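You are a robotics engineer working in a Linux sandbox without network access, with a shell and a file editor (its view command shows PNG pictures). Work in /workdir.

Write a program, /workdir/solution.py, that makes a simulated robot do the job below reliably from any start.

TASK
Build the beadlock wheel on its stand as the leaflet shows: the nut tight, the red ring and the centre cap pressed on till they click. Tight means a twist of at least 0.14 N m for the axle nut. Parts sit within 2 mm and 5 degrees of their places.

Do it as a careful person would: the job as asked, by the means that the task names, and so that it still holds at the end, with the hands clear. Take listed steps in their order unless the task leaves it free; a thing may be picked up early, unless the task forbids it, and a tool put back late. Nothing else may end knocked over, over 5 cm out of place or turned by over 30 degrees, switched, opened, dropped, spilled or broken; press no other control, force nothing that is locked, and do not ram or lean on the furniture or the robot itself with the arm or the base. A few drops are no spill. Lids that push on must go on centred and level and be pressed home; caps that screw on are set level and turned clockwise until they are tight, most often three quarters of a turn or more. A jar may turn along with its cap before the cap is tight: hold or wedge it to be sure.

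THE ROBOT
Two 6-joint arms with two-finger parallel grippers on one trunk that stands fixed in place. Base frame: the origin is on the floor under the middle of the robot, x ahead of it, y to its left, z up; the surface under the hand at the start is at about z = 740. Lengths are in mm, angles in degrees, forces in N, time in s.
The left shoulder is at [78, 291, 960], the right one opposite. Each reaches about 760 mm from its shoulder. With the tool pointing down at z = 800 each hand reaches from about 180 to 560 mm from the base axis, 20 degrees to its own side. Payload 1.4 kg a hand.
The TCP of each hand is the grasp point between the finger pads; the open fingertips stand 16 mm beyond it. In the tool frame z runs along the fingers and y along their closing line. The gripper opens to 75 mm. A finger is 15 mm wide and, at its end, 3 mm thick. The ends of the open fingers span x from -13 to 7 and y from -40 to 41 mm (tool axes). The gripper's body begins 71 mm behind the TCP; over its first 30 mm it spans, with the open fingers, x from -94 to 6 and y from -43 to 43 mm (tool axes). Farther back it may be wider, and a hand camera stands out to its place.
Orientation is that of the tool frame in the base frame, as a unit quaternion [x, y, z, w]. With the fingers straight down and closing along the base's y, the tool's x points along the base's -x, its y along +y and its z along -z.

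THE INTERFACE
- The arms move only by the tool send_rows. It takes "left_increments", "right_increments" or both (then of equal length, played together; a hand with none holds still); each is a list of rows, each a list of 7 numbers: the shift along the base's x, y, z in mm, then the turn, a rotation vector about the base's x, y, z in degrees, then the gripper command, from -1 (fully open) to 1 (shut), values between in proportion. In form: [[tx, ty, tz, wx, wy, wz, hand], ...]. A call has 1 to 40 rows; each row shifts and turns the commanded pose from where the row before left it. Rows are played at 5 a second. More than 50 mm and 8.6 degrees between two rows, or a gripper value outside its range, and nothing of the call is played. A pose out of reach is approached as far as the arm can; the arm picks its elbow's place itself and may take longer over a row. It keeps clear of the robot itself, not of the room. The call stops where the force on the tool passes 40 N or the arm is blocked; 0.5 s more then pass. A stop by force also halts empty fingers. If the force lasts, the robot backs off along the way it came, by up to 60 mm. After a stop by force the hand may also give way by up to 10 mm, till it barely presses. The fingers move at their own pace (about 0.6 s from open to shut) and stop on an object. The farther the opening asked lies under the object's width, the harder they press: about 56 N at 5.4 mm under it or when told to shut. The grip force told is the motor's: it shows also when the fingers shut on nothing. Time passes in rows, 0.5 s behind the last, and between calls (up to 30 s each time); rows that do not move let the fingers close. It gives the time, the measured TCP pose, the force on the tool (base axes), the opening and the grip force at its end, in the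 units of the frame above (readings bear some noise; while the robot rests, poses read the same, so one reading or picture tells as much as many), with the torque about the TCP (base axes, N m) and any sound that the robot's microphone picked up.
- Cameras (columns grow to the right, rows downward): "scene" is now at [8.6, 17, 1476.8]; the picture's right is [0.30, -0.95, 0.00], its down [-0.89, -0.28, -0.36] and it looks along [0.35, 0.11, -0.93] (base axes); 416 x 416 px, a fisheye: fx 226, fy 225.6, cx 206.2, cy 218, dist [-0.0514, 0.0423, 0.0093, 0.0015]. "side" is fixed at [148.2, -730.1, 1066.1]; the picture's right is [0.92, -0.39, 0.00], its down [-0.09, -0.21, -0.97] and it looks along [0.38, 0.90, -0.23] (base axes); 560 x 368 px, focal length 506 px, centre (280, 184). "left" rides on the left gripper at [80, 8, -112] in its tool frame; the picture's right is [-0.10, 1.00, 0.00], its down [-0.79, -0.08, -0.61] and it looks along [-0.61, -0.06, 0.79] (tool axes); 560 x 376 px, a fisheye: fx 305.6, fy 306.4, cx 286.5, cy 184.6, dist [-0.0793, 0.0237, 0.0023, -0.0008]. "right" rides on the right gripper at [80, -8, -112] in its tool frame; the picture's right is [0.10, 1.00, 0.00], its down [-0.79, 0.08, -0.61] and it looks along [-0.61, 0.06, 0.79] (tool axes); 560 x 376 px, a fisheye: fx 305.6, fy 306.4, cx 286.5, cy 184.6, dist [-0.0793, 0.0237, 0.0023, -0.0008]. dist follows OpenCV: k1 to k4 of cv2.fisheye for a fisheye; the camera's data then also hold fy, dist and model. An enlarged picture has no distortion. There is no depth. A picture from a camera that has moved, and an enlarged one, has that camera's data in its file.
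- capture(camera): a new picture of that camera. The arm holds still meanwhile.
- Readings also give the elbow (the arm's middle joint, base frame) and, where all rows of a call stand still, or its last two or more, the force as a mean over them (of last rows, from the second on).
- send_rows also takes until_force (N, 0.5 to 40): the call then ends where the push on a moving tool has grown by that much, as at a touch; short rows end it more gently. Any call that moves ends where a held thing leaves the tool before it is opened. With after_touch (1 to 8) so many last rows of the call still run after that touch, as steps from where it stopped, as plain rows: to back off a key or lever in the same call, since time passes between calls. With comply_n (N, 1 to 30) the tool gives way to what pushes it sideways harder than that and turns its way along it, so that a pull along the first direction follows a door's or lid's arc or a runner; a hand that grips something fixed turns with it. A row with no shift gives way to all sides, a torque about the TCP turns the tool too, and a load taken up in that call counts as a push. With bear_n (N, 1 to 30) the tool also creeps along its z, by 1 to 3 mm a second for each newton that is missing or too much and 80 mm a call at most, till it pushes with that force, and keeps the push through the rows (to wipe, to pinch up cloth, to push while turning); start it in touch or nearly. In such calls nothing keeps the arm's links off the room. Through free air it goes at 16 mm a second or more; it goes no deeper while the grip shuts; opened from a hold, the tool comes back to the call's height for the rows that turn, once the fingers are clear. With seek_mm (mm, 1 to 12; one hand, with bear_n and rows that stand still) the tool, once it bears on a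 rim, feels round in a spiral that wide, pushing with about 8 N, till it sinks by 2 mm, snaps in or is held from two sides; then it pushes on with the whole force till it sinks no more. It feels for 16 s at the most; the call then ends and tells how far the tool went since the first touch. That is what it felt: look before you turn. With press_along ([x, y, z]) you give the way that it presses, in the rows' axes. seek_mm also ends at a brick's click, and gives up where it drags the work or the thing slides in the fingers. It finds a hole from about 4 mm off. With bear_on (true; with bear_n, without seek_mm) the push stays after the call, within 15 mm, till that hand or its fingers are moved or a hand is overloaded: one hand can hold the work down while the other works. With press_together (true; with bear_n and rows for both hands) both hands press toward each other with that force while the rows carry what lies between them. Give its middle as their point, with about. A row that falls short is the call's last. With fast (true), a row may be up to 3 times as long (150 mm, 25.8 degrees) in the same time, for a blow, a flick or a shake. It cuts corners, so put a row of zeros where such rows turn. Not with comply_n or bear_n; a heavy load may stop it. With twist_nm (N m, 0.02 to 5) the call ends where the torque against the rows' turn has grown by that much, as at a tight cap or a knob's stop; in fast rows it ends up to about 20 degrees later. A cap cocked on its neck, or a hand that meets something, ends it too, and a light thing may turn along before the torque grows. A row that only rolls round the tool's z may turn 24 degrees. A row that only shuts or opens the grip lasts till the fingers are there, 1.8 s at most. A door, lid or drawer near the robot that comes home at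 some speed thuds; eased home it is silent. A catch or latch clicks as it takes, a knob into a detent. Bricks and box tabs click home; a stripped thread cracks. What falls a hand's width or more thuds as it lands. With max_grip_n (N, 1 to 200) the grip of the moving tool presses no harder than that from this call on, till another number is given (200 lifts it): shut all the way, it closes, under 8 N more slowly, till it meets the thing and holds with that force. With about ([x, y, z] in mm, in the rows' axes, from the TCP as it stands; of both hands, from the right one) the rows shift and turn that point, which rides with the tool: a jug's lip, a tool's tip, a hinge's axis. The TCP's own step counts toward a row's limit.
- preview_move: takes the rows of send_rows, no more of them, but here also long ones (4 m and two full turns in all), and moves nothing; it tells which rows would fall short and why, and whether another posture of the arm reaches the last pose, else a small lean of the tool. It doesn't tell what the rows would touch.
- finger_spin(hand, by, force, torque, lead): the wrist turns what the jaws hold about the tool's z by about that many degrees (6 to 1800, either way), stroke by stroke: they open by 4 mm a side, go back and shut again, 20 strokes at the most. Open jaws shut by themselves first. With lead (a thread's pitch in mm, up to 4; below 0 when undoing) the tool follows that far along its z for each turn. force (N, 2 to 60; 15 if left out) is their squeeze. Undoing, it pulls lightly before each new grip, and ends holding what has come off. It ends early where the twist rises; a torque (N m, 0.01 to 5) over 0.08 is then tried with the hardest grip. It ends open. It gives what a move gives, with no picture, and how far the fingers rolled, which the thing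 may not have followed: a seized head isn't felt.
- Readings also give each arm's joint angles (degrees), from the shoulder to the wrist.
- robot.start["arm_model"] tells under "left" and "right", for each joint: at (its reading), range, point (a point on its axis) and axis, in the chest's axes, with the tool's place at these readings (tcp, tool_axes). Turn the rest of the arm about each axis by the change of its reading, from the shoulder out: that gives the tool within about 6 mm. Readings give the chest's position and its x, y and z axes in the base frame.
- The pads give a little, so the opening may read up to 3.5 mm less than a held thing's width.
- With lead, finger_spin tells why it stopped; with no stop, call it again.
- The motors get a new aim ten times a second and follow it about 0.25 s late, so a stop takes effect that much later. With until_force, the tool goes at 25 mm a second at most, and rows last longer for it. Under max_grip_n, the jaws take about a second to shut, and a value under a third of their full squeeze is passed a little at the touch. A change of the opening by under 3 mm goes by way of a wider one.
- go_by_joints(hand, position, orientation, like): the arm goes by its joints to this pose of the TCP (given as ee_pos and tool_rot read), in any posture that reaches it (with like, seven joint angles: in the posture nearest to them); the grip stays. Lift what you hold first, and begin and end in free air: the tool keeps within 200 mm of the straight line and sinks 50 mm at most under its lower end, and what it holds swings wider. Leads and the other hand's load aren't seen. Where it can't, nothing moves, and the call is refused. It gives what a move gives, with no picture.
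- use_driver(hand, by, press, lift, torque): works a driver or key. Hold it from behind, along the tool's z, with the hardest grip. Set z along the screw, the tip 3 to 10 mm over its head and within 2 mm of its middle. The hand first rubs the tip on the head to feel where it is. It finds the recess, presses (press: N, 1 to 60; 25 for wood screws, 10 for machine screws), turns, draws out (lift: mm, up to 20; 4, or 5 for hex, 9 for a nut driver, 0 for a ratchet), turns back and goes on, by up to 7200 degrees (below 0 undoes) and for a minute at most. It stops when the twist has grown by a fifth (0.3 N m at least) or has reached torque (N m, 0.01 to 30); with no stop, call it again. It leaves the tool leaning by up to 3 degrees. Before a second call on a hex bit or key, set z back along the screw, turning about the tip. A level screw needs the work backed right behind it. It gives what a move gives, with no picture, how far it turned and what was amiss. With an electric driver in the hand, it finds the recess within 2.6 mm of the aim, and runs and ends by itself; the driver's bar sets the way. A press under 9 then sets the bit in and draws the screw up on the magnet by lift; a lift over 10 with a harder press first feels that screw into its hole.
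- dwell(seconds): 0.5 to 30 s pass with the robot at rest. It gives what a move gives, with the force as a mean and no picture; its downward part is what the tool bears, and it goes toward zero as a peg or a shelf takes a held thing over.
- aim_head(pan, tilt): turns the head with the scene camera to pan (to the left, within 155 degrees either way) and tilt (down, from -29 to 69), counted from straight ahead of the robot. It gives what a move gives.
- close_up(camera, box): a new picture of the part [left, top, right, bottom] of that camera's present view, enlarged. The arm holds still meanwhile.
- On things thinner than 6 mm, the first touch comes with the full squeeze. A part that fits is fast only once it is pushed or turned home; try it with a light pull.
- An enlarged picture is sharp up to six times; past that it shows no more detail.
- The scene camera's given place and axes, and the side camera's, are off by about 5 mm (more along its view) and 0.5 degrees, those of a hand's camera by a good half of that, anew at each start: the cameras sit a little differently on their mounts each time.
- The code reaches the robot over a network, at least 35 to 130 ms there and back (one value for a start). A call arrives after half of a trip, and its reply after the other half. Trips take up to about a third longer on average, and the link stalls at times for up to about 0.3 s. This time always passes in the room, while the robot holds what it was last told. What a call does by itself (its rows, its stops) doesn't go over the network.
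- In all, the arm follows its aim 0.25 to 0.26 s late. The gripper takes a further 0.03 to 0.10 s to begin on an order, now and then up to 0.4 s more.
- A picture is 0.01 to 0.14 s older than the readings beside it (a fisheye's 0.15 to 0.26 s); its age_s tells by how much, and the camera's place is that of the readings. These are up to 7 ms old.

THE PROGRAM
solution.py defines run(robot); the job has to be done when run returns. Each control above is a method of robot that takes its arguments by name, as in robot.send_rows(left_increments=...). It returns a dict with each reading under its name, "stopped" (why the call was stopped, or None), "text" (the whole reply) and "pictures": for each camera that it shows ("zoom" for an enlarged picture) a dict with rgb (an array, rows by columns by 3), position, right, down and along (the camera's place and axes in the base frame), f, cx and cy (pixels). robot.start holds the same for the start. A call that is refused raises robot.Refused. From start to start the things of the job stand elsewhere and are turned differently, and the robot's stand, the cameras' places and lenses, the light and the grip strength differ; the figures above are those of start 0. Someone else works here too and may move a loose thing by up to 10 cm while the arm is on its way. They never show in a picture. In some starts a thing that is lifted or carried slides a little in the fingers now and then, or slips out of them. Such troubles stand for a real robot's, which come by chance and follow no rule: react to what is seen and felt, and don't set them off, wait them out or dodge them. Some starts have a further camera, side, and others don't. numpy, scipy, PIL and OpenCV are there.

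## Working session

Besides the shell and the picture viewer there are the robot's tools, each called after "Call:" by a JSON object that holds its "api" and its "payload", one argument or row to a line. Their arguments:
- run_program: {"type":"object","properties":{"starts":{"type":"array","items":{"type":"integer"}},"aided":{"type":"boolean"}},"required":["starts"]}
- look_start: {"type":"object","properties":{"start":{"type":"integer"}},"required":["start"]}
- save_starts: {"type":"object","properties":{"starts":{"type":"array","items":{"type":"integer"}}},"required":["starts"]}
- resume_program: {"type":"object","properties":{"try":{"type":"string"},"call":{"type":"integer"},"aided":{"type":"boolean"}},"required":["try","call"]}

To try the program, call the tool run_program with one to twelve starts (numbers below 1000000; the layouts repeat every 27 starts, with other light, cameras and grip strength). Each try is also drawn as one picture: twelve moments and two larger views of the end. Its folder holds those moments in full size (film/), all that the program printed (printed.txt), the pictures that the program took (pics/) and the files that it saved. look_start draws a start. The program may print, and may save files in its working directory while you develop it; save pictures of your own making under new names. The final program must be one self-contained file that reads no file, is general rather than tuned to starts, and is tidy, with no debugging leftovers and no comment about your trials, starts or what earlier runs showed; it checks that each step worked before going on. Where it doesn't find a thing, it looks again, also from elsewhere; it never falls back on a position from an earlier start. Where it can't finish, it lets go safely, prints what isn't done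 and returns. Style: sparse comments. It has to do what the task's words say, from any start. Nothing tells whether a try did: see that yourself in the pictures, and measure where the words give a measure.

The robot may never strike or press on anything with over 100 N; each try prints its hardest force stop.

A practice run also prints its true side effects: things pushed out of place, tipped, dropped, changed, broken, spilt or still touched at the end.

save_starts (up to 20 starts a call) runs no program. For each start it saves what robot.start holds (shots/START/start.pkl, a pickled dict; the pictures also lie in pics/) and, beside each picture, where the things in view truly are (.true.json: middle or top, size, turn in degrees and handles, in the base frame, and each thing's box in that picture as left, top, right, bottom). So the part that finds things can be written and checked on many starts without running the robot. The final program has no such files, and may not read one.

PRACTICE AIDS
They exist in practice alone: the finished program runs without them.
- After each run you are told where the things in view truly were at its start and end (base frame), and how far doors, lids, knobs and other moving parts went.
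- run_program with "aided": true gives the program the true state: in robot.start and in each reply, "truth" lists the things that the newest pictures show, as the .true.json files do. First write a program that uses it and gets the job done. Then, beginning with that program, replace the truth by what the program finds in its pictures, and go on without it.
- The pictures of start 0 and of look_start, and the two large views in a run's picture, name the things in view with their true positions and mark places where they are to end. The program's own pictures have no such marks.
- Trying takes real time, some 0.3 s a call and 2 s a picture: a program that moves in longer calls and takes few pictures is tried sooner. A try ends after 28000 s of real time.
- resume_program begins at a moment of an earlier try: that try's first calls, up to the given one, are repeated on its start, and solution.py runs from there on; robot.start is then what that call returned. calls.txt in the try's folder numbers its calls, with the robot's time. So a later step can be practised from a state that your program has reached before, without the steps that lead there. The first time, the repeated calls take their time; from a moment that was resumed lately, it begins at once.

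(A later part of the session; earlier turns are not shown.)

```bash
cd /workdir && cat sight.py
```

```text
def has_colour(pic, shape, pose):
    own = pic.colour(pose.at(np.vstack([circle(r, z, gap=6)[:, :3] for r, z in SKINS[shape]])) - pose.R[:, 2] * (pose.tilt > 5))
    ground = pic.colour(pose.p + circle(90 if shape is STAND else max(shape.radius + 12, 32), 0, gap=6)[:, :3])
    if own is None or ground is None:
        return False
    red, blue, bright = own[0] - own[1], own[2] - own[1], own.mean() - ground.mean()
    plain = abs(red) < 0.25 and abs(blue) < 0.25
    return {STAND: blue - red > 0.1 and bright < -0.1, NUT: red < -0.35 and blue > 0.3, RING: red > 0.7,
            BRASS: blue < -0.45 and 0 < red < 0.55, HUB: plain and bright > -0.7, FRONT: plain and bright > -0.6
            }.get(shape, plain and bright < -0.3)


def grid_heading(pics):
    """The way that the mat's lines run, up to quarter turns."""
    places, along = [], []
    for pic in pics:
        _, normals, uv = ridge_points(pic)
        places.append(pic.on_plane(uv, TABLE))
        along.append(np.cross(normals @ pic.R.T, UP))
    places, along = np.vstack(places), np.vstack(along)
    along /= np.linalg.norm(along, axis=1, keepdims=True)

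    def order(heading):
        return np.prod([abs(np.exp(2j * np.pi / PITCH * places[np.abs(along @ e) < 0.25] @ e).sum())
                        for e in turn([0, 0, heading]).T[:2]])

    return max(np.arange(-50, 40, 0.25), key=order)


def search(pics, shape, centre, reach, room=None, yaws=(0,)):
    """The best match for an upright part within `reach` of `centre`, where the room has space for it: pose and score."""
    peaks = []
    for pic, yaw in itertools.product(pics, yaws):
        stride = 0.13 * np.linalg.norm(centre - pic.p)
        steps = np.arange(-np.round(reach / stride), np.round(reach / stride) + 1) * stride
        for dx, dy in itertools.product(steps, steps):
            pose = Pose([centre[0] + dx, centre[1] + dy, TABLE], turn([0, 0, yaw]))
            middle = pose.at([0, 0, min(shape.height / 2, 15)])
            depth = (middle - pic.p) @ pic.R[:, 2]
            if np.hypot(dx, dy) > reach + stride / 2 or depth < 60 or not pic.within(pic.pixels(middle), 12):
                continue
            _, uv, normal = pic.visible(shape, pose, marks=shape in (STAND, HUB))
            if len(uv) < 40:
                continue
            for shift, merit in pic.slides(uv, normal, 0.8 * stride * pic.f[0] / depth, 3):
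                trial = pose.shifted(pic.on_plane(pic.pixels(middle) + shift, middle[2]) - middle)
                if np.linalg.norm((trial.p - centre)[:2]) < reach and (room is None or room.may_hold(shape, trial.p)):
                    peaks.append((merit, pic, trial))
    peaks = [(merit * (1 + has_colour(pic, shape, trial)), pic, trial)
             for merit, pic, trial in sorted(peaks, key=lambda peak: -peak[0])[:80] if pic.shows(shape, trial)]
    best, tried = (None, 0.0), []
    for _, pic, trial in sorted(peaks, key=lambda peak: -peak[0]):
        if len(tried) < (8 if shape is HUB else 5) and not any(pic is a and np.linalg.norm(b.to(trial)) < 6 for a, b in tried):
            tried.append((pic, trial))
            pose, score = find_upright(pic, shape, trial, 6, count=2)
            if room is None or room.may_hold(shape, pose.p):
                best = max(best, (pose, score * (1 + has_colour(pic, shape, pose)) / 2), key=lambda fit: fit[1])
    return best


def attitudes(shape, middles, tilts=range(0, 181, 18)):
    """Poses of a part about some middles, leaning every way by each of some tilts."""
    turns = [turn([0, 0, toward]) @ turn([0, tilt, 0]) @ turn([0, 0, 30]) for tilt in tilts
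             for toward in np.linspace(0, 360, 1 + int(21 * np.sin(np.radians(tilt))), endpoint=False)]
    return [Pose(middle - R[:, 2] * shape.height / 2, R) for middle in middles for R in turns]


def wrong_face(pic, shape, pose):
    """Whether a pose of a part with like ends is upside down. The ring's top has studs; the cap is hollow below."""
    facing = unit(pose.local(pic.p))[2]
    if shape not in (RING, CAP) or abs(facing) < 0.45:
        return shape is BRASS and pose.tilt > 90

    def colours(r):
        uv, ok = pic.in_view(pose.at(circle(r, shape.height * (facing > 0))[:, :3]))
        return np.log(pic.sample(pic.rgb, uv[:, None])[ok | (ok.sum() < 5), 0] + 6.0)

    if shape is RING:
        return (np.abs(np.diff(colours(25.7) @ [1, -1, 0])).mean() > 0.17) != (facing > 0)
    return (np.median(colours(3.5)) > np.median(colours(6.9)) - 0.28) != (facing > 0)


def at_rest(pic, shape, pose, room):
    """Levels a pose that is nearly level, and slides it along the line of sight to the table unless it is up on the stand."""
    middle = shape.middle(pose)
    pose = pose.turned(180 * pose.R[:, 0] * wrong_face(pic, shape, pose), middle)
    off = (pose.tilt + 90) % 180 - 90
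    pose = pose.turned(turn([0, 0, pose.toward]) @ [0, -off * (abs(off) < 5), 0], middle)
    over, ray = shape.levels(pose)[0] - TABLE, middle - pic.p
    return pose if over > 7 and room.by_stand(middle, 80) else pose.shifted(-ray * over / ray[2])


def could_lie(pic, shape, pose, room):
    """Whether a pose is in a free place, borne by something, mostly in sight and of the part's colour."""
    middle, lowest = shape.middle(pose), shape.levels(pose)[0] - TABLE
    if room.by_stand(middle, 85):
        borne = lowest > -10 and min(lowest - 3, room.distance(np.array([[*middle[:2], TABLE + lowest]]))[0]) < 7
    else:
        borne = abs(lowest) < 20 and room.may_hold(shape, middle)
    return (borne and pic.shows(shape, pose) and has_colour(pic, shape, pose)
            and len(pic.visible(shape, pose, room.besides(shape))[0]) > 0.65 * len(pic.visible(shape, pose)[0]))


def find_tumbled(pic, shape, guesses, reach, room):
    """The best match for a part that may lie askew, within `reach` of one of some poses: pose and score."""
    peaks, tried, best, others = [], [], (None, 0.0), room.besides(shape)
    for pose in guesses:
        middle = shape.middle(pose)
        if pic.in_view(middle[None])[1][0]:
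            px = pic.f[0] / ((middle - pic.p) @ pic.R[:, 2])
            _, uv, normal = pic.visible(shape, pose, marks=shape is HUB)
            if len(uv) > 40:
                peaks += [(merit, pose.shifted(pic.R @ np.r_[shift / px, 0]))
                          for shift, merit in pic.slides(uv, normal, reach * px, 2)]
    for _, pose in sorted(peaks, key=lambda peak: -peak[0])[:1000]:
        alike = sum(np.linalg.norm(shape.middle(pose) - middle) < shape.radius for middle in tried)
        if len(tried) < 20 and alike < 8 and could_lie(pic, shape, pose, room):
            tried.append(shape.middle(pose))
            pose = refine(pic, shape, pose, [9, 9, 9, 12, 12, 12], others, shape is HUB, widths=COARSE_TO_FINE)[0]
            if shape.sixfold:
                pose = best_yaw(pic, shape, pose, others)
            pose, score = refine(pic, shape, pose, [9, 9, 9, 6, 6, 6], others, widths=COARSE_TO_FINE)
            if score > best[1] and could_lie(pic, shape, pose, room):
                best = pose, score
    return best


def fallen_guesses(pic, shape, point, room):
    """The likeliest poses of a fallen part round a point, on the table and on the stand."""
    grid = [point + [x, y, 0] for x, y in itertools.product(range(-120, 121, 40), repeat=2) if np.hypot(x, y) < 130]
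    lying = attitudes(shape, grid, (0, {HUB: 97, FRONT: 68}.get(shape, 90), 180))
    fits = [find_tumbled(pic, shape, [pose.shifted(UP * (TABLE - shape.levels(pose)[0])) for pose in lying], 28, room)]
    if room.by_stand(point, 110):
        perches = room.stand.at(list(itertools.product((-30, 30), (-30, 30), (25, 50, 75))))
        fits.append(find_tumbled(pic, shape, attitudes(shape, perches), 45, room))
    note("fallen", point, [(pose and shape.middle(pose), pose and round(pose.tilt), round(score, 2)) for pose, score in fits])
    return [pose for pose, score in sorted(fits, key=lambda fit: -fit[1]) if score > 0.35]
```

```bash
cd /workdir && cat plan.py parts.py
```

```text
TRAVEL = TABLE + 135
SHOULDER_PLATE = np.array([164.0, 435, 868])
SIDE_WALL, LINK_RADIUS = 375, 45
TOPPLED = 30
WAISTS = {HUB: (14, 18), BACK: (56, 2), BRASS: (50.7, 13), FRONT: (56, 19),
          NUT: (20, 6), RING: (58, 3.5), CAP: (19, 4.5)}  # width, z


class Grip:
    def on(self, place, heading, lean):
        """The tool's pose on a part, which may stand askew."""
        return self.tool(place.p, heading, lean).turned(turn([0, 0, place.toward]) @ [0, place.tilt, 0], place.p)


class Pinch(Grip):
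    """A grip across a part: its width there, the opening before it, the heights of the fingertips and of the contact."""

    def __init__(self, width, opening, low, bite, feel=False):
        self.width, self.opening, self.low, self.bite, self.feel = width, opening, low, bite, feel
        self.leans = {0: 0.8, 10: 0.5, 20: 1.5, 30: 4, 40: 6, 45: 8, 50: 9, 52: 10, -20: 5, -30: 7}
        self.mounting = (0, 10, 20, 30)

    def tool(self, foot, heading, lean):
        edge = [(x, 0, z) for z, x, _, _ in FINGER[:5]] + [(x, 0, z) for z, _, x, _ in FINGER[4::-1]]
        pad = np.array(edge) @ tool_axes(0, lean).T
        level = pad[:, 2].min() + self.bite - self.low
        cuts = [a[0] + (b - a)[0] * (level - a[2]) / (b - a)[2]
                for a, b in zip(pad, np.roll(pad, 1, 0)) if (a[2] < level) != (b[2] < level)]
        middle = min(np.mean(cuts), min(cuts) + 9)
        return Pose(foot, turn([0, 0, heading])) @ Pose([-middle, 0, self.bite - level], tool_axes(0, lean))

    def slope(self, tool):
        return UP


class WaistPinch(Pinch):
    """A grip for turning a part that lies on its side or its head."""

    def __init__(self, shape, place):
        width, self.waist = WAISTS[shape]
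        over_ground = place.at([0, 0, self.waist])[2] - shape.levels(place)[0]
        super().__init__(width, min(width + 18, 74), -min(over_ground - 1, max(self.waist, 3.5), 5), 0)
        self.leans = dict.fromkeys((-45, -40, -35, -30, -15, 0, 15, 30, 40, 45, 50, 55, 60), 0)

    def on(self, place, heading, lean):
        return self.tool(place.at([0, 0, self.waist]), heading, lean)


class WallPinch(Grip):
    """A slanting grip on the tyre's wall: one finger on the bore's edge, the other off the table under the shoulder."""

    width, opening, low, feel = 43, 58, 0, True
    leans = mounting = {45: 0.3, -45: 0.3, 40: 0, -40: 0}

    def slope(self, tool):
        return UP - 0.6 * tool.R[:, 2] * [1, 1, 0]

    def tool(self, foot, heading, lean):
        c, s = np.cos(np.radians(lean)), abs(np.sin(np.radians(lean)))
        r, z = np.array([53, 2.5 * s]) + self.opening / 2 * np.array([-c, s]) + 15.5 * np.array([s, c])
        return Pose(foot, turn([0, 0, heading])) @ Pose([-3.5, -np.sign(lean) * r, z], turn([lean, 0, 0]) @ tool_axes(0, 0))


def hand_points(gap):
    """Points on the fingers, and on the gripper's body, wrist, camera and line of sight, in the tool's frame."""
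    fingers = [(x, s * (gap / 2 + y), z)
               for z, x0, x1, t in FINGER for x in np.linspace(x0, x1, 4) for y in (0, t) for s in (-1, 1)]
    body = [(x, y * wide, z)
            for x in np.linspace(-94, 10, 6) for y in np.linspace(-1, 1, 5) for wide, z in ((44, -71), (66, -101))]
    wrist = [(-45 + 42 * np.cos(a), 42 * np.sin(a), z) for a in np.arange(8) * np.pi / 4 for z in (-130, -170, -210)]
    lens = [(80, 0, -112) + turn([0, -38, 0]) @ c for c in itertools.product((-15, 0, 15), (-23, 0, 23), (-28, 4))]
    boom = [(x, 0, -100 - x / 3) for x in (25, 45, 65)]
    sight = [(80 * t, 0, -112 * t) for t in (0.7, 0.8, 0.9)]
    return np.array(fingers, float), np.array(body + wrist + lens + boom + sight, float)


def off_plate(pts):
    return np.max(np.c_[pts[:, 0], np.abs(pts[:, 1]), pts[:, 2]] - SHOULDER_PLATE, axis=1)


class Room:
    """What the hands must keep off."""

    def __init__(self):
        self.layout, self.stand, self.places, self.built = None, None, {}, []
        self.moved, self.handled = set(), set()

    def stacked(self):
        return [(AXLE, self.stand)] + [(shape, self.stand @ at) for shape, at in self.built]

    def stack(self):
        return Group([(STAND, Pose([0, 0, 0])), *self.built])

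    def besides(self, shape):
        return [(other, pose) for other, pose in self.places.items() if other is not shape] + self.stacked()

    def by_stand(self, point, reach):
        return np.linalg.norm((point - self.stand.p)[:2]) < reach

    def may_hold(self, shape, point):
        """Whether a part could lie at a point: off the other things, and short of the leaflet unless it has strayed."""
        taken = [(self.stand.p, 55)] + [(pose.p, other.radius) for other, pose in self.places.items() if other is not shape]
        far = 240 if shape in self.moved else 195 - shape.radius
        return -212 < self.layout.local(point)[0] < far and all(
            np.linalg.norm((point - p)[:2]) > r + min(shape.radius, 25) - 6 for p, r in taken)

    def distance(self, pts, without=()):
        z, found = pts[:, 2], [off_plate(pts)]
        on_stand = np.abs(self.stand.local(pts))
        found.append(np.max(on_stand - [55, 62, 12], axis=1))
        for shape, pose in [*self.places.items(), *self.stacked()]:
            if shape not in without and not (AXLE in without and pose.p[2] > TABLE + 5):
                found.append(np.maximum(np.hypot(*(pts - pose.p).T[:2]) - shape.radius, z - pose.p[2] - shape.height))
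        return np.min(found, axis=0)

    def free_spots(self, shape, arm):
        """Places on the mat where a part can be put down, handiest first."""
        spots = self.layout.at([(x, y, 0) for x in range(-150, 51, 25) for y in range(-175, 176, 25)])
        room = self.distance(spots + 5 * UP, (shape,)) - shape.radius
        cost = np.abs(np.linalg.norm((spots - arm.kin.pts[0])[:, :2], axis=1) - 420) - 3 * np.minimum(room, 50)
        return [spots[i] for i in np.argsort(cost) if room[i] > 22 and spots[i, 0] > 275]

    def off_wall(self, pts):
        return SIDE_WALL - self.layout.local(pts)[:, 1].max()

    def clearance(self, tool, gap, without=()):
        fingers, body = (tool.at(pts) for pts in hand_points(gap))
        off_leaflet = (145 - self.layout.local(body) @ [0.8, 0, -0.6]).min()
        return min(self.distance(fingers, without).min() + 3, self.distance(body).min() - 4, body[:, 2].min() - TABLE - 4,
                   off_leaflet, self.off_wall(body))


def posture(arm, tool):
    """Joint angles for a pose, and a cost that grows as they near their limits."""
    out = tool.p[:2] - arm.kin.pts[0, :2]
    if np.linalg.norm(out) > 740:
        return None, np.inf
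    bearing = np.degrees(np.arctan2(out[1], out[0]))
    seed = arm.kin.q0 + [0, 10, 0, 0, 0, 0]
    here = arm.kin.forward(seed)[0].p[:2] - arm.kin.pts[0, :2]
    seed[0] += (bearing - np.degrees(np.arctan2(here[1], here[0]))) * arm.kin.axes[0, 2]
    seed[5] = 0
    q = arm.cal.joints(tool, seed, 2)
    if q is None:
        return None, np.inf
    margin = np.minimum(q - arm.kin.lim[:, 0], arm.kin.lim[:, 1] - q)
    if margin.min() <= 3:
        return None, np.inf
    return q, np.exp(([0, 0, 24, 0, 0, 0] - margin) / [10, 10, 18, 6, 10, 14]).sum() * 6


def aloft(tool):
    return tool.shifted(UP * max(TRAVEL - tool.p[2], 0))


def pose_cost(arm, room, tool, gap, without):
    """How awkward it is to come down on a pose from the travelling height."""
    strain, free = 0.0, np.inf
    for pose in (tool, aloft(tool)):
        q, cost = posture(arm, pose)
        if q is None:
            return np.inf
        told, joints, _ = arm.kin.forward(q)
        strain = max(strain, cost)
        free = min(free, room.clearance(pose, gap, without), off_plate(told.at(np.vstack(hand_points(gap)))).min() - 6,
                   room.off_wall(joints[2:] + pose.p - told.p) - LINK_RADIUS)
        if free < 2:
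            return np.inf
    return strain + 15 * np.exp(-free / 5)


def sixths(angle):
    return (angle + 30) % 60 - 30


def best_landing(arm, room, held, gap, foot, yaw=None):
    """The cost and the yaw of the best way to set a held part upright on a spot; `yaw` is asked up to sixths of a turn."""
    ahead = (Pose([0, 0, 0], tool_axes(arm.bearing(foot), 0)) @ held).yaw
    yaws = ahead + np.arange(-120, 121, 20) if yaw is None else ahead + sixths(yaw - ahead) + np.arange(-120, 121, 60)
    best = (np.inf, None)
    for y in sorted(yaws, key=lambda y: abs(y - ahead)):
        if abs(y - ahead) / 60 < best[0]:
            tool = Pose(foot, turn([0, 0, y])) @ held.inv()
            best = min(best, (abs(y - ahead) / 60 + pose_cost(arm, room, tool, gap, (AXLE,)), y), key=lambda b: b[0])
    return best


def best_rest(arm, room, shape, held, gap, spots):
    """The cost and the tool's pose for putting a held part on one of some spots, as nearly upright as the hand allows."""
    best = (np.inf, None)
    for tilt, (i, spot) in itertools.product(sorted(range(-110, 111, 5), key=abs), enumerate(spots)):
        cost = 0.3 * abs(tilt) + tilt ** 2 / 300 + 0.1 * i
        part = Pose([0, 0, 0], turn(tilt * held.R[1]))
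        tool = part @ held.inv()
        fingers, body = (tool.at(pts)[:, 2].min() for pts in hand_points(gap))
        ground = Pose([*shape.middle(part)[:2], min(shape.levels(part)[0], fingers + 1)])
        if cost < best[0] and body > ground.p[2]:
            more, yaw = best_landing(arm, room, tool.inv() @ ground, gap, spot)
            if cost + more < best[0]:
                best = cost + more, Pose(spot, turn([0, 0, yaw])) @ ground.inv() @ tool
    return best


def aligned(shape, place, heading):
    """The nearest heading at which the fingers meet a part squarely."""
    if TOPPLED < place.tilt < 170:
        return heading + (place.toward - heading + 90) % 180 - 90
    return heading + sixths(place.yaw - heading) * (shape is HUB)


def grips(arms, shape, leans, place):
    """The ways to take a part, cheapest first by their lean and twist: cost, arm, heading and lean."""
    ways = []
    for arm, (lean, cost) in itertools.product(arms, leans.items()):
        bearing = arm.bearing(place.p)
        twists = np.arange(-120, 121, 15) if cost < 6 else np.arange(-60, 61, 5)
        for heading in np.unique(aligned(shape, place, bearing + twists).round(2)):
            ways.append((cost + abs(heading - bearing) / 60, arm, heading, lean))
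    return sorted(ways, key=lambda way: way[0])


def best_grip(arms, room, shape, grip, leans, place, onward, failed=()):
    """The best way to take a part; onward(arm, held) is the cost of what follows."""
    best, later = (np.inf, None, None, None), {}
    without = (shape, AXLE) if shape.levels(place)[0] > TABLE + 15 else (shape,)
    for cost, arm, heading, lean in grips(arms, shape, {lean: grip.leans[lean] for lean in leans}, place):
        if cost >= best[0]:
            break
        cost += 3 * sum(way[0] is arm and abs(way[1] - heading) < 25 and abs(way[2] - lean) < 8 for way in failed)
        tool = grip.on(place, heading, lean)
        held = tool.inv() @ place
        alike = arm, *held.R[:, 2].round(2), round(sixths(place.yaw - heading)) * (shape.sixfold and place.tilt < TOPPLED)
        if cost + later.get(alike, 0) < best[0]:
            cost += pose_cost(arm, room, tool, grip.opening, without)
            if cost < best[0] and shape is TYRE:
                if pose_cost(arm, room, tool.shifted(70 * grip.slope(tool)), grip.opening, without) == np.inf:
                    continue
            if cost < best[0] and alike not in later:
                later[alike] = onward(arm, held)
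            best = min(best, (cost + later.get(alike, 0), arm, heading, lean), key=lambda b: b[0])
    return best


def upright_edges(flats, z0, z1):
    return np.vstack([segment(c, c + [0, 0, z1 - z0]) for c in hex_corners(flats, z0)])


def plate_edges(x, y, z):
    return np.vstack([segment([s * x, 6 - y, z], [s * x, y - 6, z], 3) for s in (-1, 1)]
                     + [segment([6 - x, s * y, z], [x - 6, s * y, z], 3) for s in (-1, 1)])


HUB = Shape([(3.3, 0), (11, 0), (11, 2.5), (7, 2.5), (7, 35.5), (3.3, 35.5)],
            [(3.5, 0), (11.1, 0.1), (10.8, 2.3), (3.5, 35.5)], [((11, 0), (11, 2.3))],
            np.vstack([hexagon(13.5, 35.3), hexagon(14, 2.7), upright_edges(14, 3, 35)]), sixfold=True, hex_above=2.5)
BACK = Shape([(7.5, 10), (18.9, 10), (18.9, 0), (28, 0), (28, 4), (25.6, 4), (25.6, 9), (23.9, 11), (21.9, 11), (21.9, 13.5),
              (20.4, 15), (7.5, 15)],
             [(18.9, 0), (28, 0.3), (28, 3.8), (25.6, 9), (23.9, 11), (21.9, 13.5), (20.4, 15)], [((28, 0), (28, 4))],
             np.vstack([web(10), web(15)]), sixfold=True)
TYRE = Shape([(25.8, 3), (38, 0), (49, 5), (53, 14), (53, 30), (49, 39), (38, 44), (25.8, 41)], [(25.8, 41), (25.8, 3)])
BRASS = Shape([(22.2, 0), (25.35, 0), (25.35, 26), (22.2, 26)],
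              [(25.3, 0.7), (25.3, 25.1), (22.2, 25.1), (22.2, 0.7)], [((25.35, 0.7), (25.35, 25))])
FRONT = Shape([(7.5, 13), (18.9, 13), (18.9, 0), (20.4, 0), (21.9, 1.5), (21.9, 12), (23.9, 12), (25.6, 14), (25.6, 17),
               (28, 17), (28, 21), (21.7, 21), (21.7, 23.9), (20.6, 25), (19.4, 25), (18.3, 18), (7.5, 18)],
              [(18.9, 13), (18.9, 0), (21.9, 1.5), (23.9, 12), (25.6, 14), (28, 17.3), (27.8, 20.4), (21.7, 23.9),
               (19.4, 25), (18.3, 18)],
              [((21.9, 1.5), (21.9, 11))], np.vstack([web(13), web(18)]), sixfold=True)
NUT = Shape([(3, 0), (9.2, 0), (10, 0.8), (10, 11.2), (9.2, 12), (6, 12), (6, 15.9), (4.9, 17), (3, 17)],
            [(3.4, 0), (9.8, 0.6), (9.6, 11.6), (6, 15.9), (3.4, 17)], [((9.9, 0.6), (9.9, 11.2)), ((6, 12), (6, 15.9))])
RING = Shape([(22.3, 0.8), (23.1, 0), (28.2, 0), (29, 0.8), (29, 6.2), (28.2, 7), (23.1, 7), (22.3, 6.2)],
             [(29, 0.8), (29, 6.2), (22.3, 6.2), (22.3, 0.8)], [((29, 0.8), (29, 6.2))])
CAP = Shape([(0, 6), (6.1, 6), (6.1, 0), (9.5, 0), (9.5, 8.7), (7.4, 11), (0, 11)],
            [(6.1, 0), (9.5, 0.3), (9.5, 8.7), (7.4, 11)], [((9.5, 0.3), (9.5, 8.7))])
AXLE = Shape([(0, 12), (9, 12), (9, 24.5), (3, 25), (3, 71.6), (1.7, 73), (0, 73)],
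             [(9, 12.5), (8.8, 24.5), (1.8, 72.8)], [((9, 13), (9, 24.3)), ((3, 25), (3, 71.5))])
STAND = Shape(AXLE.section, AXLE.rings, AXLE.walls, np.vstack([plate_edges(52.95, 59.8, 12), plate_edges(54.4, 61.35, 11.45)]))

FINGER_OUTLINE = np.array([(8.6, 6.2, -16.4), (8.3, 5.7, -13.3), (5.55, 2.8, 14.5), (5.4, 1.9, 15.8), (5.55, 0, 14.5),
                           (-3.2, 0, 15), (-6.7, 0, 13.3), (-17.7, 0, 0.8)])
FINGER = np.array([(15.5, -6, 5.5, 2.5), (13, -8, 5.6, 3), (1, -17.7, 7, 4.5), (-14, -28, 8.4, 6), (-28, -36, 9.7, 12),
                   (-42, -44, 11.5, 18), (-50, -55, 12, 22), (-71, -94, 12, 22)])  # z, x from, x to, thickness

NAMES = {HUB: "hub", BACK: "back rim half", TYRE: "tyre", BRASS: "brass ring", FRONT: "front rim half",
         NUT: "nut", RING: "red ring", CAP: "cap"}
SKINS = {HUB: [(5.2, 35.5), (2, 26), (2, 15)], BACK: [(9.5, 15), (19, 15)], TYRE: [(33, 43), (44, 42)],
         BRASS: [(23.8, 26), (23.8, 19), (23.8, 12)], FRONT: [(25, 21), (9.5, 18)], NUT: [(8, 12), (7, 8)],
         RING: [(23.8, 7), (27.6, 7)], CAP: [(4, 11)], STAND: [(30, 12), (45, 12)]}
```

```bash
cd /workdir && cat model.py; cat build.sh final.sh dev.py; cat d_t3.py
```

```text
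def circle(r, z, centre=(0, 0), gap=1.2):
    a = np.linspace(0, 2 * np.pi, int(np.clip(2 * np.pi * r / gap, 20, 110)), endpoint=False)
    return np.c_[centre[0] + r * np.cos(a), centre[1] + r * np.sin(a), np.full(len(a), z), -np.sin(a), np.cos(a), 0 * a]


def segment(a, b, gap=1.0):
    a, b = np.array(a, float), np.array(b, float)
    n = max(2, int(np.linalg.norm(b - a) / gap))
    t = (np.arange(n) + 0.5) / n
    return np.c_[a + np.outer(t, b - a), np.tile(unit(b - a), (n, 1))]


def hex_corners(flats, z):
    a = np.radians(np.arange(6) * 60)
    return np.c_[flats / np.sqrt(3) * np.cos(a), flats / np.sqrt(3) * np.sin(a), np.full(6, z)]


def hexagon(flats, z, gap=0.6):
    c = hex_corners(flats, z)
    return np.vstack([segment(c[i - 1], c[i], gap) for i in range(6)])


def web(z):
    """The hexagon of a rim half and the six holes round it."""
    holes = [circle(3.5, z, (14 * np.cos(a), 14 * np.sin(a))) for a in np.radians(np.arange(30, 360, 60))]
    return np.vstack([hexagon(14.4, z), *holes])


class Shape:
    """A turned part: its section (r, z), the circles and walls that show as edges, and edges that turn with it."""

    def __init__(self, section, rings, walls=(), marks=None, sixfold=False, hex_above=None):
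        self.section = np.array(section, float)
        self.radius, self.height = self.section.max(0)
        self.rings, self.walls, self.sixfold, self.hex_above = rings, walls, sixfold, hex_above
        self.marks = np.zeros((0, 6)) if marks is None else marks
        self.solid = np.zeros((int(self.height * 5) + 8, int(self.radius * 5) + 8), np.uint8)
        cv2.fillPoly(self.solid, [np.round((self.section + [0, 0.6]) * 5 * 16).astype(np.int32)], 1, shift=4)
        self.solid = cv2.erode(self.solid, np.ones((3, 3), np.uint8)).astype(bool)

    def middle(self, pose):
        return pose.at([0, 0, self.height / 2])

    def levels(self, pose):
        """The heights of the part's lowest and highest points."""
        across, along = (self.section * [np.sin(np.radians(pose.tilt)), pose.R[2, 2]]).T
        return pose.p[2] + (along - across).min(), pose.p[2] + (along + across).max()

    def inside(self, pts):
        r, z = np.hypot(pts[..., 0], pts[..., 1]), pts[..., 2]
        if self.hex_above is not None:
            x, y = np.abs(pts[..., 0]), np.abs(pts[..., 1])
            r = np.where((z > self.hex_above) & (r > 5), np.maximum(y, 0.866 * x + 0.5 * y), r)
        i = np.clip(z * 5 + 3.5, 0, self.solid.shape[0] - 1).astype(int)
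        return self.solid[i, np.minimum(r * 5 + 0.5, self.solid.shape[1] - 1).astype(int)]

    def hides(self, pose, pts, eye):
        a, e = pose.local(pts), pose.local(eye)
        d = e - a
        d /= np.linalg.norm(d, axis=1, keepdims=True)
        mid = np.array([0, 0, self.height / 2]) - a
        along = (mid * d).sum(1)
        span = self.radius ** 2 + self.height ** 2 / 4 - (mid * mid).sum(1) + along ** 2
        near = np.nonzero(span > 0)[0]
        half = np.sqrt(span[near])
        lo, hi = np.maximum(along[near] - half, 0.4), np.maximum(along[near] + half, 0.4)
        t = lo[:, None] + (hi - lo)[:, None] * np.linspace(0, 1, 70) ** 1.5
        out = np.zeros(len(a), bool)
        out[near] = self.inside(a[near, None] + t[..., None] * d[near, None]).any(1)
        return out

    def edges(self, pose, eye, marks=True):
        out = [circle(r, z) for r, z in self.rings]
        e = pose.local(eye)
        for (r0, z0), (r1, z1) in self.walls:
            reach = r0 + (r1 - r0) / (z1 - z0) * (e[2] - z0)
            if abs(reach) < np.hypot(e[0], e[1]):
                for side in (-1, 1):
                    a = np.arctan2(e[1], e[0]) + side * np.arccos(reach / np.hypot(e[0], e[1]))
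                    out.append(segment([r0 * np.cos(a), r0 * np.sin(a), z0], [r1 * np.cos(a), r1 * np.sin(a), z1], 0.8))
        out = np.vstack(out + [self.marks] * marks)
        return pose.at(out[:, :3]), out[:, 3:] @ pose.R.T


class Group:
    """Parts that stand on one another, seen as one body; only the first one's marks are used."""

    def __init__(self, members):
        self.members, self.height, self.sixfold, self.marks = members, 100, False, members[0][0].marks

    def middle(self, pose):
        return pose.at([0, 0, self.height / 2])

    def edges(self, pose, eye, marks=True):
        found = [shape.edges(pose @ at, eye, i == 0) for i, (shape, at) in enumerate(self.members)]
        return tuple(np.vstack(column) for column in zip(*found))

    def hides(self, pose, pts, eye):
        return np.any([shape.hides(pose @ at, pts, eye) for shape, at in self.members], axis=0)


class Picture(Cam):
    """A picture with its colour gradients and the logarithm of its camera's colour cast."""

    MARGIN = 141

    def __init__(self, pic, tint=np.zeros(3)):
        super().__init__(pic)
        g = cv2.GaussianBlur(np.log(self.rgb.astype(np.float32) + 12), (0, 0), 0.9)
        self.gx, self.gy = cv2.Sobel(g, -1, 1, 0, scale=1 / 8), cv2.Sobel(g, -1, 0, 1, scale=1 / 8)
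        self.hand, self.tint = None, tint

    def sample(self, image, uv):
        uv = uv.astype(np.float32)
        return cv2.remap(image, uv[..., 0], uv[..., 1], cv2.INTER_LINEAR, borderMode=cv2.BORDER_REPLICATE)

    def mark_fingers(self, mount, gap):
        mask, cam = np.zeros(self.rgb.shape[:2], np.uint8), self.placed(mount)
        for side in (-1, 1):
            corners = [[(x, side * (gap / 2 + y), z) for x in xs for y in (0, t)] for z, *xs, t in FINGER]
            for a, b in zip(corners, corners[1:]):
                cv2.fillConvexPoly(mask, cv2.convexHull(cam.pixels(a + b).round().astype(np.int32)), 1)
        self.hand = mount.inv(), gap, cv2.dilate(mask, np.ones((7, 7), np.uint8))

    def behind_fingers(self, pts, uv):
        if self.hand is None or not len(pts):
            return np.zeros(len(pts), bool)
        tool, gap, mask = self.hand
        aside = np.abs((self.pose @ tool).local(pts)[:, 1])
        return (mask[uv[:, 1].astype(int), uv[:, 0].astype(int)] > 0) & ((aside > gap / 2 - 0.6) | (gap < 12))

    def within(self, uv, margin=3):
        return ((uv > margin) & (uv < np.array(self.rgb.shape[1::-1]) - 1 - margin)).all(-1)

    def in_view(self, pts):
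        uv = self.pixels(pts)
        ok = self.within(uv) & ((pts - self.p) @ self.R[:, 2] > 5)
        ok[ok] = ~self.behind_fingers(pts[ok], uv[ok])
        return uv, ok

    def shows(self, shape, pose):
        return self.in_view(shape.edges(pose, self.p)[0])[1].mean() > 0.7

    def colour(self, pts):
        uv, ok = self.in_view(pts)
        return np.median(np.log(self.sample(self.rgb, uv[ok, None])[:, 0] + 6.0), 0) - self.tint if ok.mean() > 0.3 else None

    def balance(self, pts, hue):
        """Finds the colour cast by points of a known hue, and gives it."""
        seen = self.colour(pts)
        if seen is not None:
            self.tint = self.tint + seen - hue - (seen - hue).mean()
        return self.tint

    def visible(self, shape, pose, others=(), marks=True):
        pts, dirs = shape.edges(pose, self.p, marks)
        uv, ok = self.in_view(pts)
        for body, where in [(shape, pose), *others]:
            ok[ok] = ~body.hides(where, pts[ok], self.p)
        t = self.pixels(pts[ok] + 0.05 * dirs[ok]) - uv[ok]
        t /= np.linalg.norm(t, axis=1, keepdims=True) + 1e-12
        return pts[ok], uv[ok], np.c_[-t[:, 1], t[:, 0]]

    def crossings(self, uv, normal, span):
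        """The four best edges met along each normal: their offsets in pixels and their clearness."""
        s = np.arange(-span, span + 0.1, 0.5)
        at = uv[:, None] + s[:, None] * normal[:, None]
        gx, gy = self.sample(self.gx, at), self.sample(self.gy, at)
        nx, ny = normal[:, 0, None, None], normal[:, 1, None, None]
        m = np.linalg.norm(gx * nx + gy * ny, axis=2)
        aside = np.linalg.norm(gy * nx - gx * ny, axis=2)
        a, b, c = m[:, :-2], m[:, 1:-1], m[:, 2:]
        clear = np.maximum(b - 2 * aside[:, 1:-1], 0) * ((b > a) & (b >= c))
        clear = clear ** 2 / (clear ** 2 + 0.03 ** 2) * (0.7 + 0.3 * np.tanh(b / 0.15))
        offset = s[1:-1] + 0.25 * (a - c) / np.minimum(a - 2 * b + c, -1e-6) * (clear > 0)
        top = np.argsort(-clear * (1 - 0.5 * np.abs(s[1:-1]) / span), axis=1)[:, :4]
        return np.take_along_axis(offset, top, 1), np.take_along_axis(clear, top, 1)

    def edge_maps(self):
        """Twelve maps at half size, one for each way that an edge may run."""
        if not hasattr(self, "maps"):
            xx, yy, xy = ((a * b).sum(2) for a, b in ((self.gx, self.gx), (self.gy, self.gy), (self.gx, self.gy)))
            xx, yy, xy = (cv2.GaussianBlur(v, (0, 0), 0.8) for v in (xx, yy, xy))
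            power = np.hypot(xx - yy, 2 * xy)
            ang = 0.5 * np.arctan2(2 * xy, xx - yy)
            clear = power / (power + 0.03 ** 2) * (0.7 + 0.3 * np.tanh(np.sqrt(power) / 0.15))
            self.maps = []
            for k in range(12):
                m = (clear * np.exp(6 * (np.cos(2 * (ang - k * np.pi / 12)) - 1))).astype(np.float32)
                m = cv2.resize(cv2.GaussianBlur(m, (0, 0), 1.0), None, fx=0.5, fy=0.5, interpolation=cv2.INTER_AREA)
                self.maps.append(np.pad(m - 0.7 * cv2.blur(m, (21, 21)), self.MARGIN))
        return self.maps

    def slides(self, uv, normal, reach, count=3):
        """The shifts in pixels, at most `reach`, that lay an outline best on the picture's edges, with their merits."""
        n, maps = min(int(reach / 2) + 1, self.MARGIN), self.edge_maps()
        total = np.zeros((2 * n + 1, 2 * n + 1), np.float32)
        ways = np.round(np.arctan2(normal[:, 1], normal[:, 0]) / np.pi * 12).astype(int) % 12
        for (u, v), k in zip(np.round((uv - 0.5) / 2).astype(int) + self.MARGIN - n, ways):
            total += maps[k][v:v + 2 * n + 1, u:u + 2 * n + 1]
        g = np.arange(-n, n + 1)
        total[np.hypot(*np.meshgrid(g, g)) > n] = -1e9
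        v, u = np.nonzero((total == cv2.dilate(total, np.ones((5, 5), np.uint8))) & (total > -1e8))
        order = np.argsort(-total[v, u])[:count]
        return [(2.0 * np.array([u[i] - n, v[i] - n]), total[v[i], u[i]] / len(uv)) for i in order]


COARSE_TO_FINE = ((5, 4, 3), (3, 2.2, 1.6), (1.4, 1.0, 0.8, 0.8))


def refine(pic, shape, pose, doubt, others=(), marks=True, prior=None, frame=np.eye(3), widths=COARSE_TO_FINE[1:]):
    """Fits a pose to the edges; `doubt` is the freedom in mm and degrees about `frame`. Gives the pose and a score."""
    prior = prior or pose
    middle = [0, 0, shape.height / 2]
    scale = np.maximum(np.array(doubt, float), 1e-4)
    axes = np.kron(np.eye(2), frame) * scale
    score = 0.0
    for stage in widths:
        pts, uv, normal = pic.visible(shape, pose, others, marks)
        if len(pts) < 20:
            return pose, 0.0
        offset, clear = pic.crossings(uv, normal, 3 * stage[0])
        centre = pose.at(middle)
        move = np.stack([((pic.pixels(pts + 0.05 * e) - uv) * normal).sum(1) / 0.05 for e in np.eye(3)], 1)
        J = np.c_[move, np.radians(np.cross(pts - centre, move))] @ axes
        away = np.linalg.solve(axes, np.r_[centre - prior.at(middle), turn_of(pose.R @ prior.R.T)])
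        x = np.zeros(6)
        for width in np.repeat(stage, 3):
            res = offset - (J @ x)[:, None]
            like = clear * np.exp(-0.5 * (res / width) ** 2)
            w = like / (like.sum(1, keepdims=True) + 0.25) / (width ** 2 * 6)
            x += np.linalg.solve((J.T * w.sum(1)) @ J + np.eye(6), J.T @ (w * res).sum(1) - away - x)
        step = axes @ x
        pose = pose.turned(step[3:], centre).shifted(step[:3])
        score = (clear * np.exp(-0.5 * (offset - (J @ x)[:, None]) ** 2)).max(1).mean()
    return pose, float(score)


def best_yaw(pic, shape, pose, others=(), angles=np.arange(0, 60, 3)):
    """Turns a part about its axis till its hexagon and holes lie on edges."""
    only = copy.copy(shape)
    only.rings, only.walls = [], []
    best = (-1, pose)
    for a in angles:
        trial = pose @ Pose([0, 0, 0], turn([0, 0, a]))
        _, uv, normal = pic.visible(only, trial, others)
        if len(uv) > 10:
            offset, clear = pic.crossings(uv, normal, 5)
            best = max(best, ((clear * np.exp(-0.5 * (offset / 1.5) ** 2)).max(1).mean(), trial), key=lambda b: b[0])
    return best[1]


def find_upright(pic, shape, pose, reach, others=(), count=3):
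    """Looks for an upright part within `reach` mm of a pose, at that pose's height."""
    best = (pose, 0.0)
    for _ in range(2):
        middle = shape.middle(pose)
        px = pic.f[0] / np.linalg.norm(middle - pic.p)
        _, uv, normal = pic.visible(shape, pose, others, marks=not shape.sixfold)
        if len(uv) < 20:
            return best
        for shift, _ in pic.slides(uv, normal, reach * px, count):
            trial = pose.shifted(pic.on_plane(pic.pixels(middle) + shift, middle[2]) - middle)
            if shape.sixfold:
                trial = best_yaw(pic, shape, refine(pic, shape, trial, [5, 5, 0, 0, 0, 0], others, marks=False)[0], others)
            trial, score = refine(pic, shape, trial, [5, 5, 0, 0, 0, 10 * (len(shape.marks) > 0)], others)
            best = max(best, (trial, score), key=lambda b: b[1])
        if np.linalg.norm(best[0].p - pose.p) < 4:
            break
        pose, reach, count = best[0], 5, 2
    return best


def fit_near(pic, shape, poses, prior, doubt, others=(), reach=0.0, frame=np.eye(3)):
    """The best fit from several first guesses, each slid across the view by up to `reach` mm."""
    starts = []
    for pose in poses:
        _, uv, normal = pic.visible(shape, pose, others)
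        px = pic.f[0] / np.linalg.norm(shape.middle(pose) - pic.p)
        if len(uv) > 20:
            starts += [(merit, pose.shifted(pic.R @ np.r_[shift / px, 0]))
                       for shift, merit in pic.slides(uv, normal, reach * px, 2)]
    starts = [poses[0]] + [pose for _, pose in sorted(starts, key=lambda start: -start[0])[:1 + (len(poses) > 1) * 3]]
    fits = [refine(pic, shape, pose, doubt, others, prior=prior, frame=frame, widths=COARSE_TO_FINE) for pose in starts]
    return max(fits, key=lambda fit: fit[1])
#!/bin/bash
cd /workdir; cat base.py grid.py model.py parts.py sight.py arm.py plan.py bench.py "$@" > solution.py; python3 -m py_compile solution.py
#!/bin/bash
# builds the final solution.py: the sources without the logging calls
cd /workdir; cat base.py grid.py model.py parts.py sight.py arm.py plan.py bench.py job.py | grep -vE '^\s*(note|show|dump)\(' | sed 's/Job(timed(robot))/Job(robot)/' > solution.py
python3 -m py_compile solution.py; grep -nE 'note\(|show\(|dump\(|timed' solution.py; wc solution.py

PARTS={v:k for k,v in NAMES.items()}
np.set_printoptions(suppress=True,precision=2,linewidth=200)
def note(*a):
    with open('log.txt','a') as f: print(*[round(float(x),2) if isinstance(x,(float,np.floating)) else x for x in a],file=f)
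log=note
def show(name,pic,items,others=(),size=560):
    im=(255*(pic.rgb/255.)**.6).astype(np.uint8)
    for s,p in items:
        for q in pic.visible(s,p,others)[1]: cv2.circle(im,(int(q[0]*16),int(q[1]*16)),10,(0,255,0),-1,cv2.LINE_AA,4)
    show.n=getattr(show,'n',0)+1
    cv2.imwrite('%02d_%s.png'%(show.n,name),im[:,:,::-1])
def cheat(robot,room,eyes):
    s=int(np.argmin(np.linalg.norm(np.array(LEFT)-robot.start['left_ee_pos'],axis=1)))
    for k,(x,y,a) in LAY[s].items():
        if k=='STAND': room.stand=Pose([x,y,TABLE],turn([0,0,a+90]))
        else: room.places[globals()[k]]=Pose([x,y,TABLE],turn([0,0,a]))
    eyes.mat=Pose(room.stand.p,room.stand.R)

def side(robot,name='side'):
    pass

def dump(pic,arm,eyes):
    import pickle
    def P(p): return None if p is None else (p.p,p.R)
    N={v:k for k,v in PARTS.items()};r=eyes.room
    with open('dump.pkl','ab') as f: pickle.dump(dict(pose=P(arm.tool@pic.mount),mount=P(pic.mount),gap=arm.gap,side=arm.side,q=arm.q,t=arm.reply['time'],mat=P(eyes.mat),stand=P(r.stand),
      places={N[s]:P(p) for s,p in r.places.items()},built=[(N[s],P(p)) for s,p in r.built],holding=[(N[s],P(p)) for s,p in arm.holding],f=pic.f[0],c=pic.c),f)

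import time as _time
class timed:
    T={};t0=_time.time();now=0
    def __init__(s,r): s.r=r
    def __getattr__(s,k):
        f=getattr(s.r,k)
        if k in('start','Refused'): return f
        def g(**kw):
            t=_time.time();x=f(**kw);e=timed.T.setdefault(k,[0,0]);e[0]+=1;e[1]+=_time.time()-t;timed.now=x.get('time',timed.now);timed.last=x
            if 'heard' in x: note('HEARD',x['heard'])
            return x
        return g
    @staticmethod
    def report(): return 'sim %.0f real %.0f cpu %.0f'%(timed.now,_time.time()-timed.t0,_time.process_time()),{k:(v[0],round(v[1])) for k,v in timed.T.items()}
Arm.force=property(lambda a:np.array(a.reply[a.side+'_contact_force']))

def run(robot):
    job=Job(timed(robot));job.begin()
    step=STEPS[1]
    for k in range(2):
        topple(job,step.shape)
        note('=== toppled',job.room.places[step.shape].tilt,timed.report())
        if job.room.places[step.shape].tilt>90: break
    job.shifts=3
    try:
        arm=job.fetch(step)
        job.put_aside(arm)
    except Trouble as e: note('MISHAP',repr(e))
    note('=== end',job.shifts,timed.report())
    job.leave()
```

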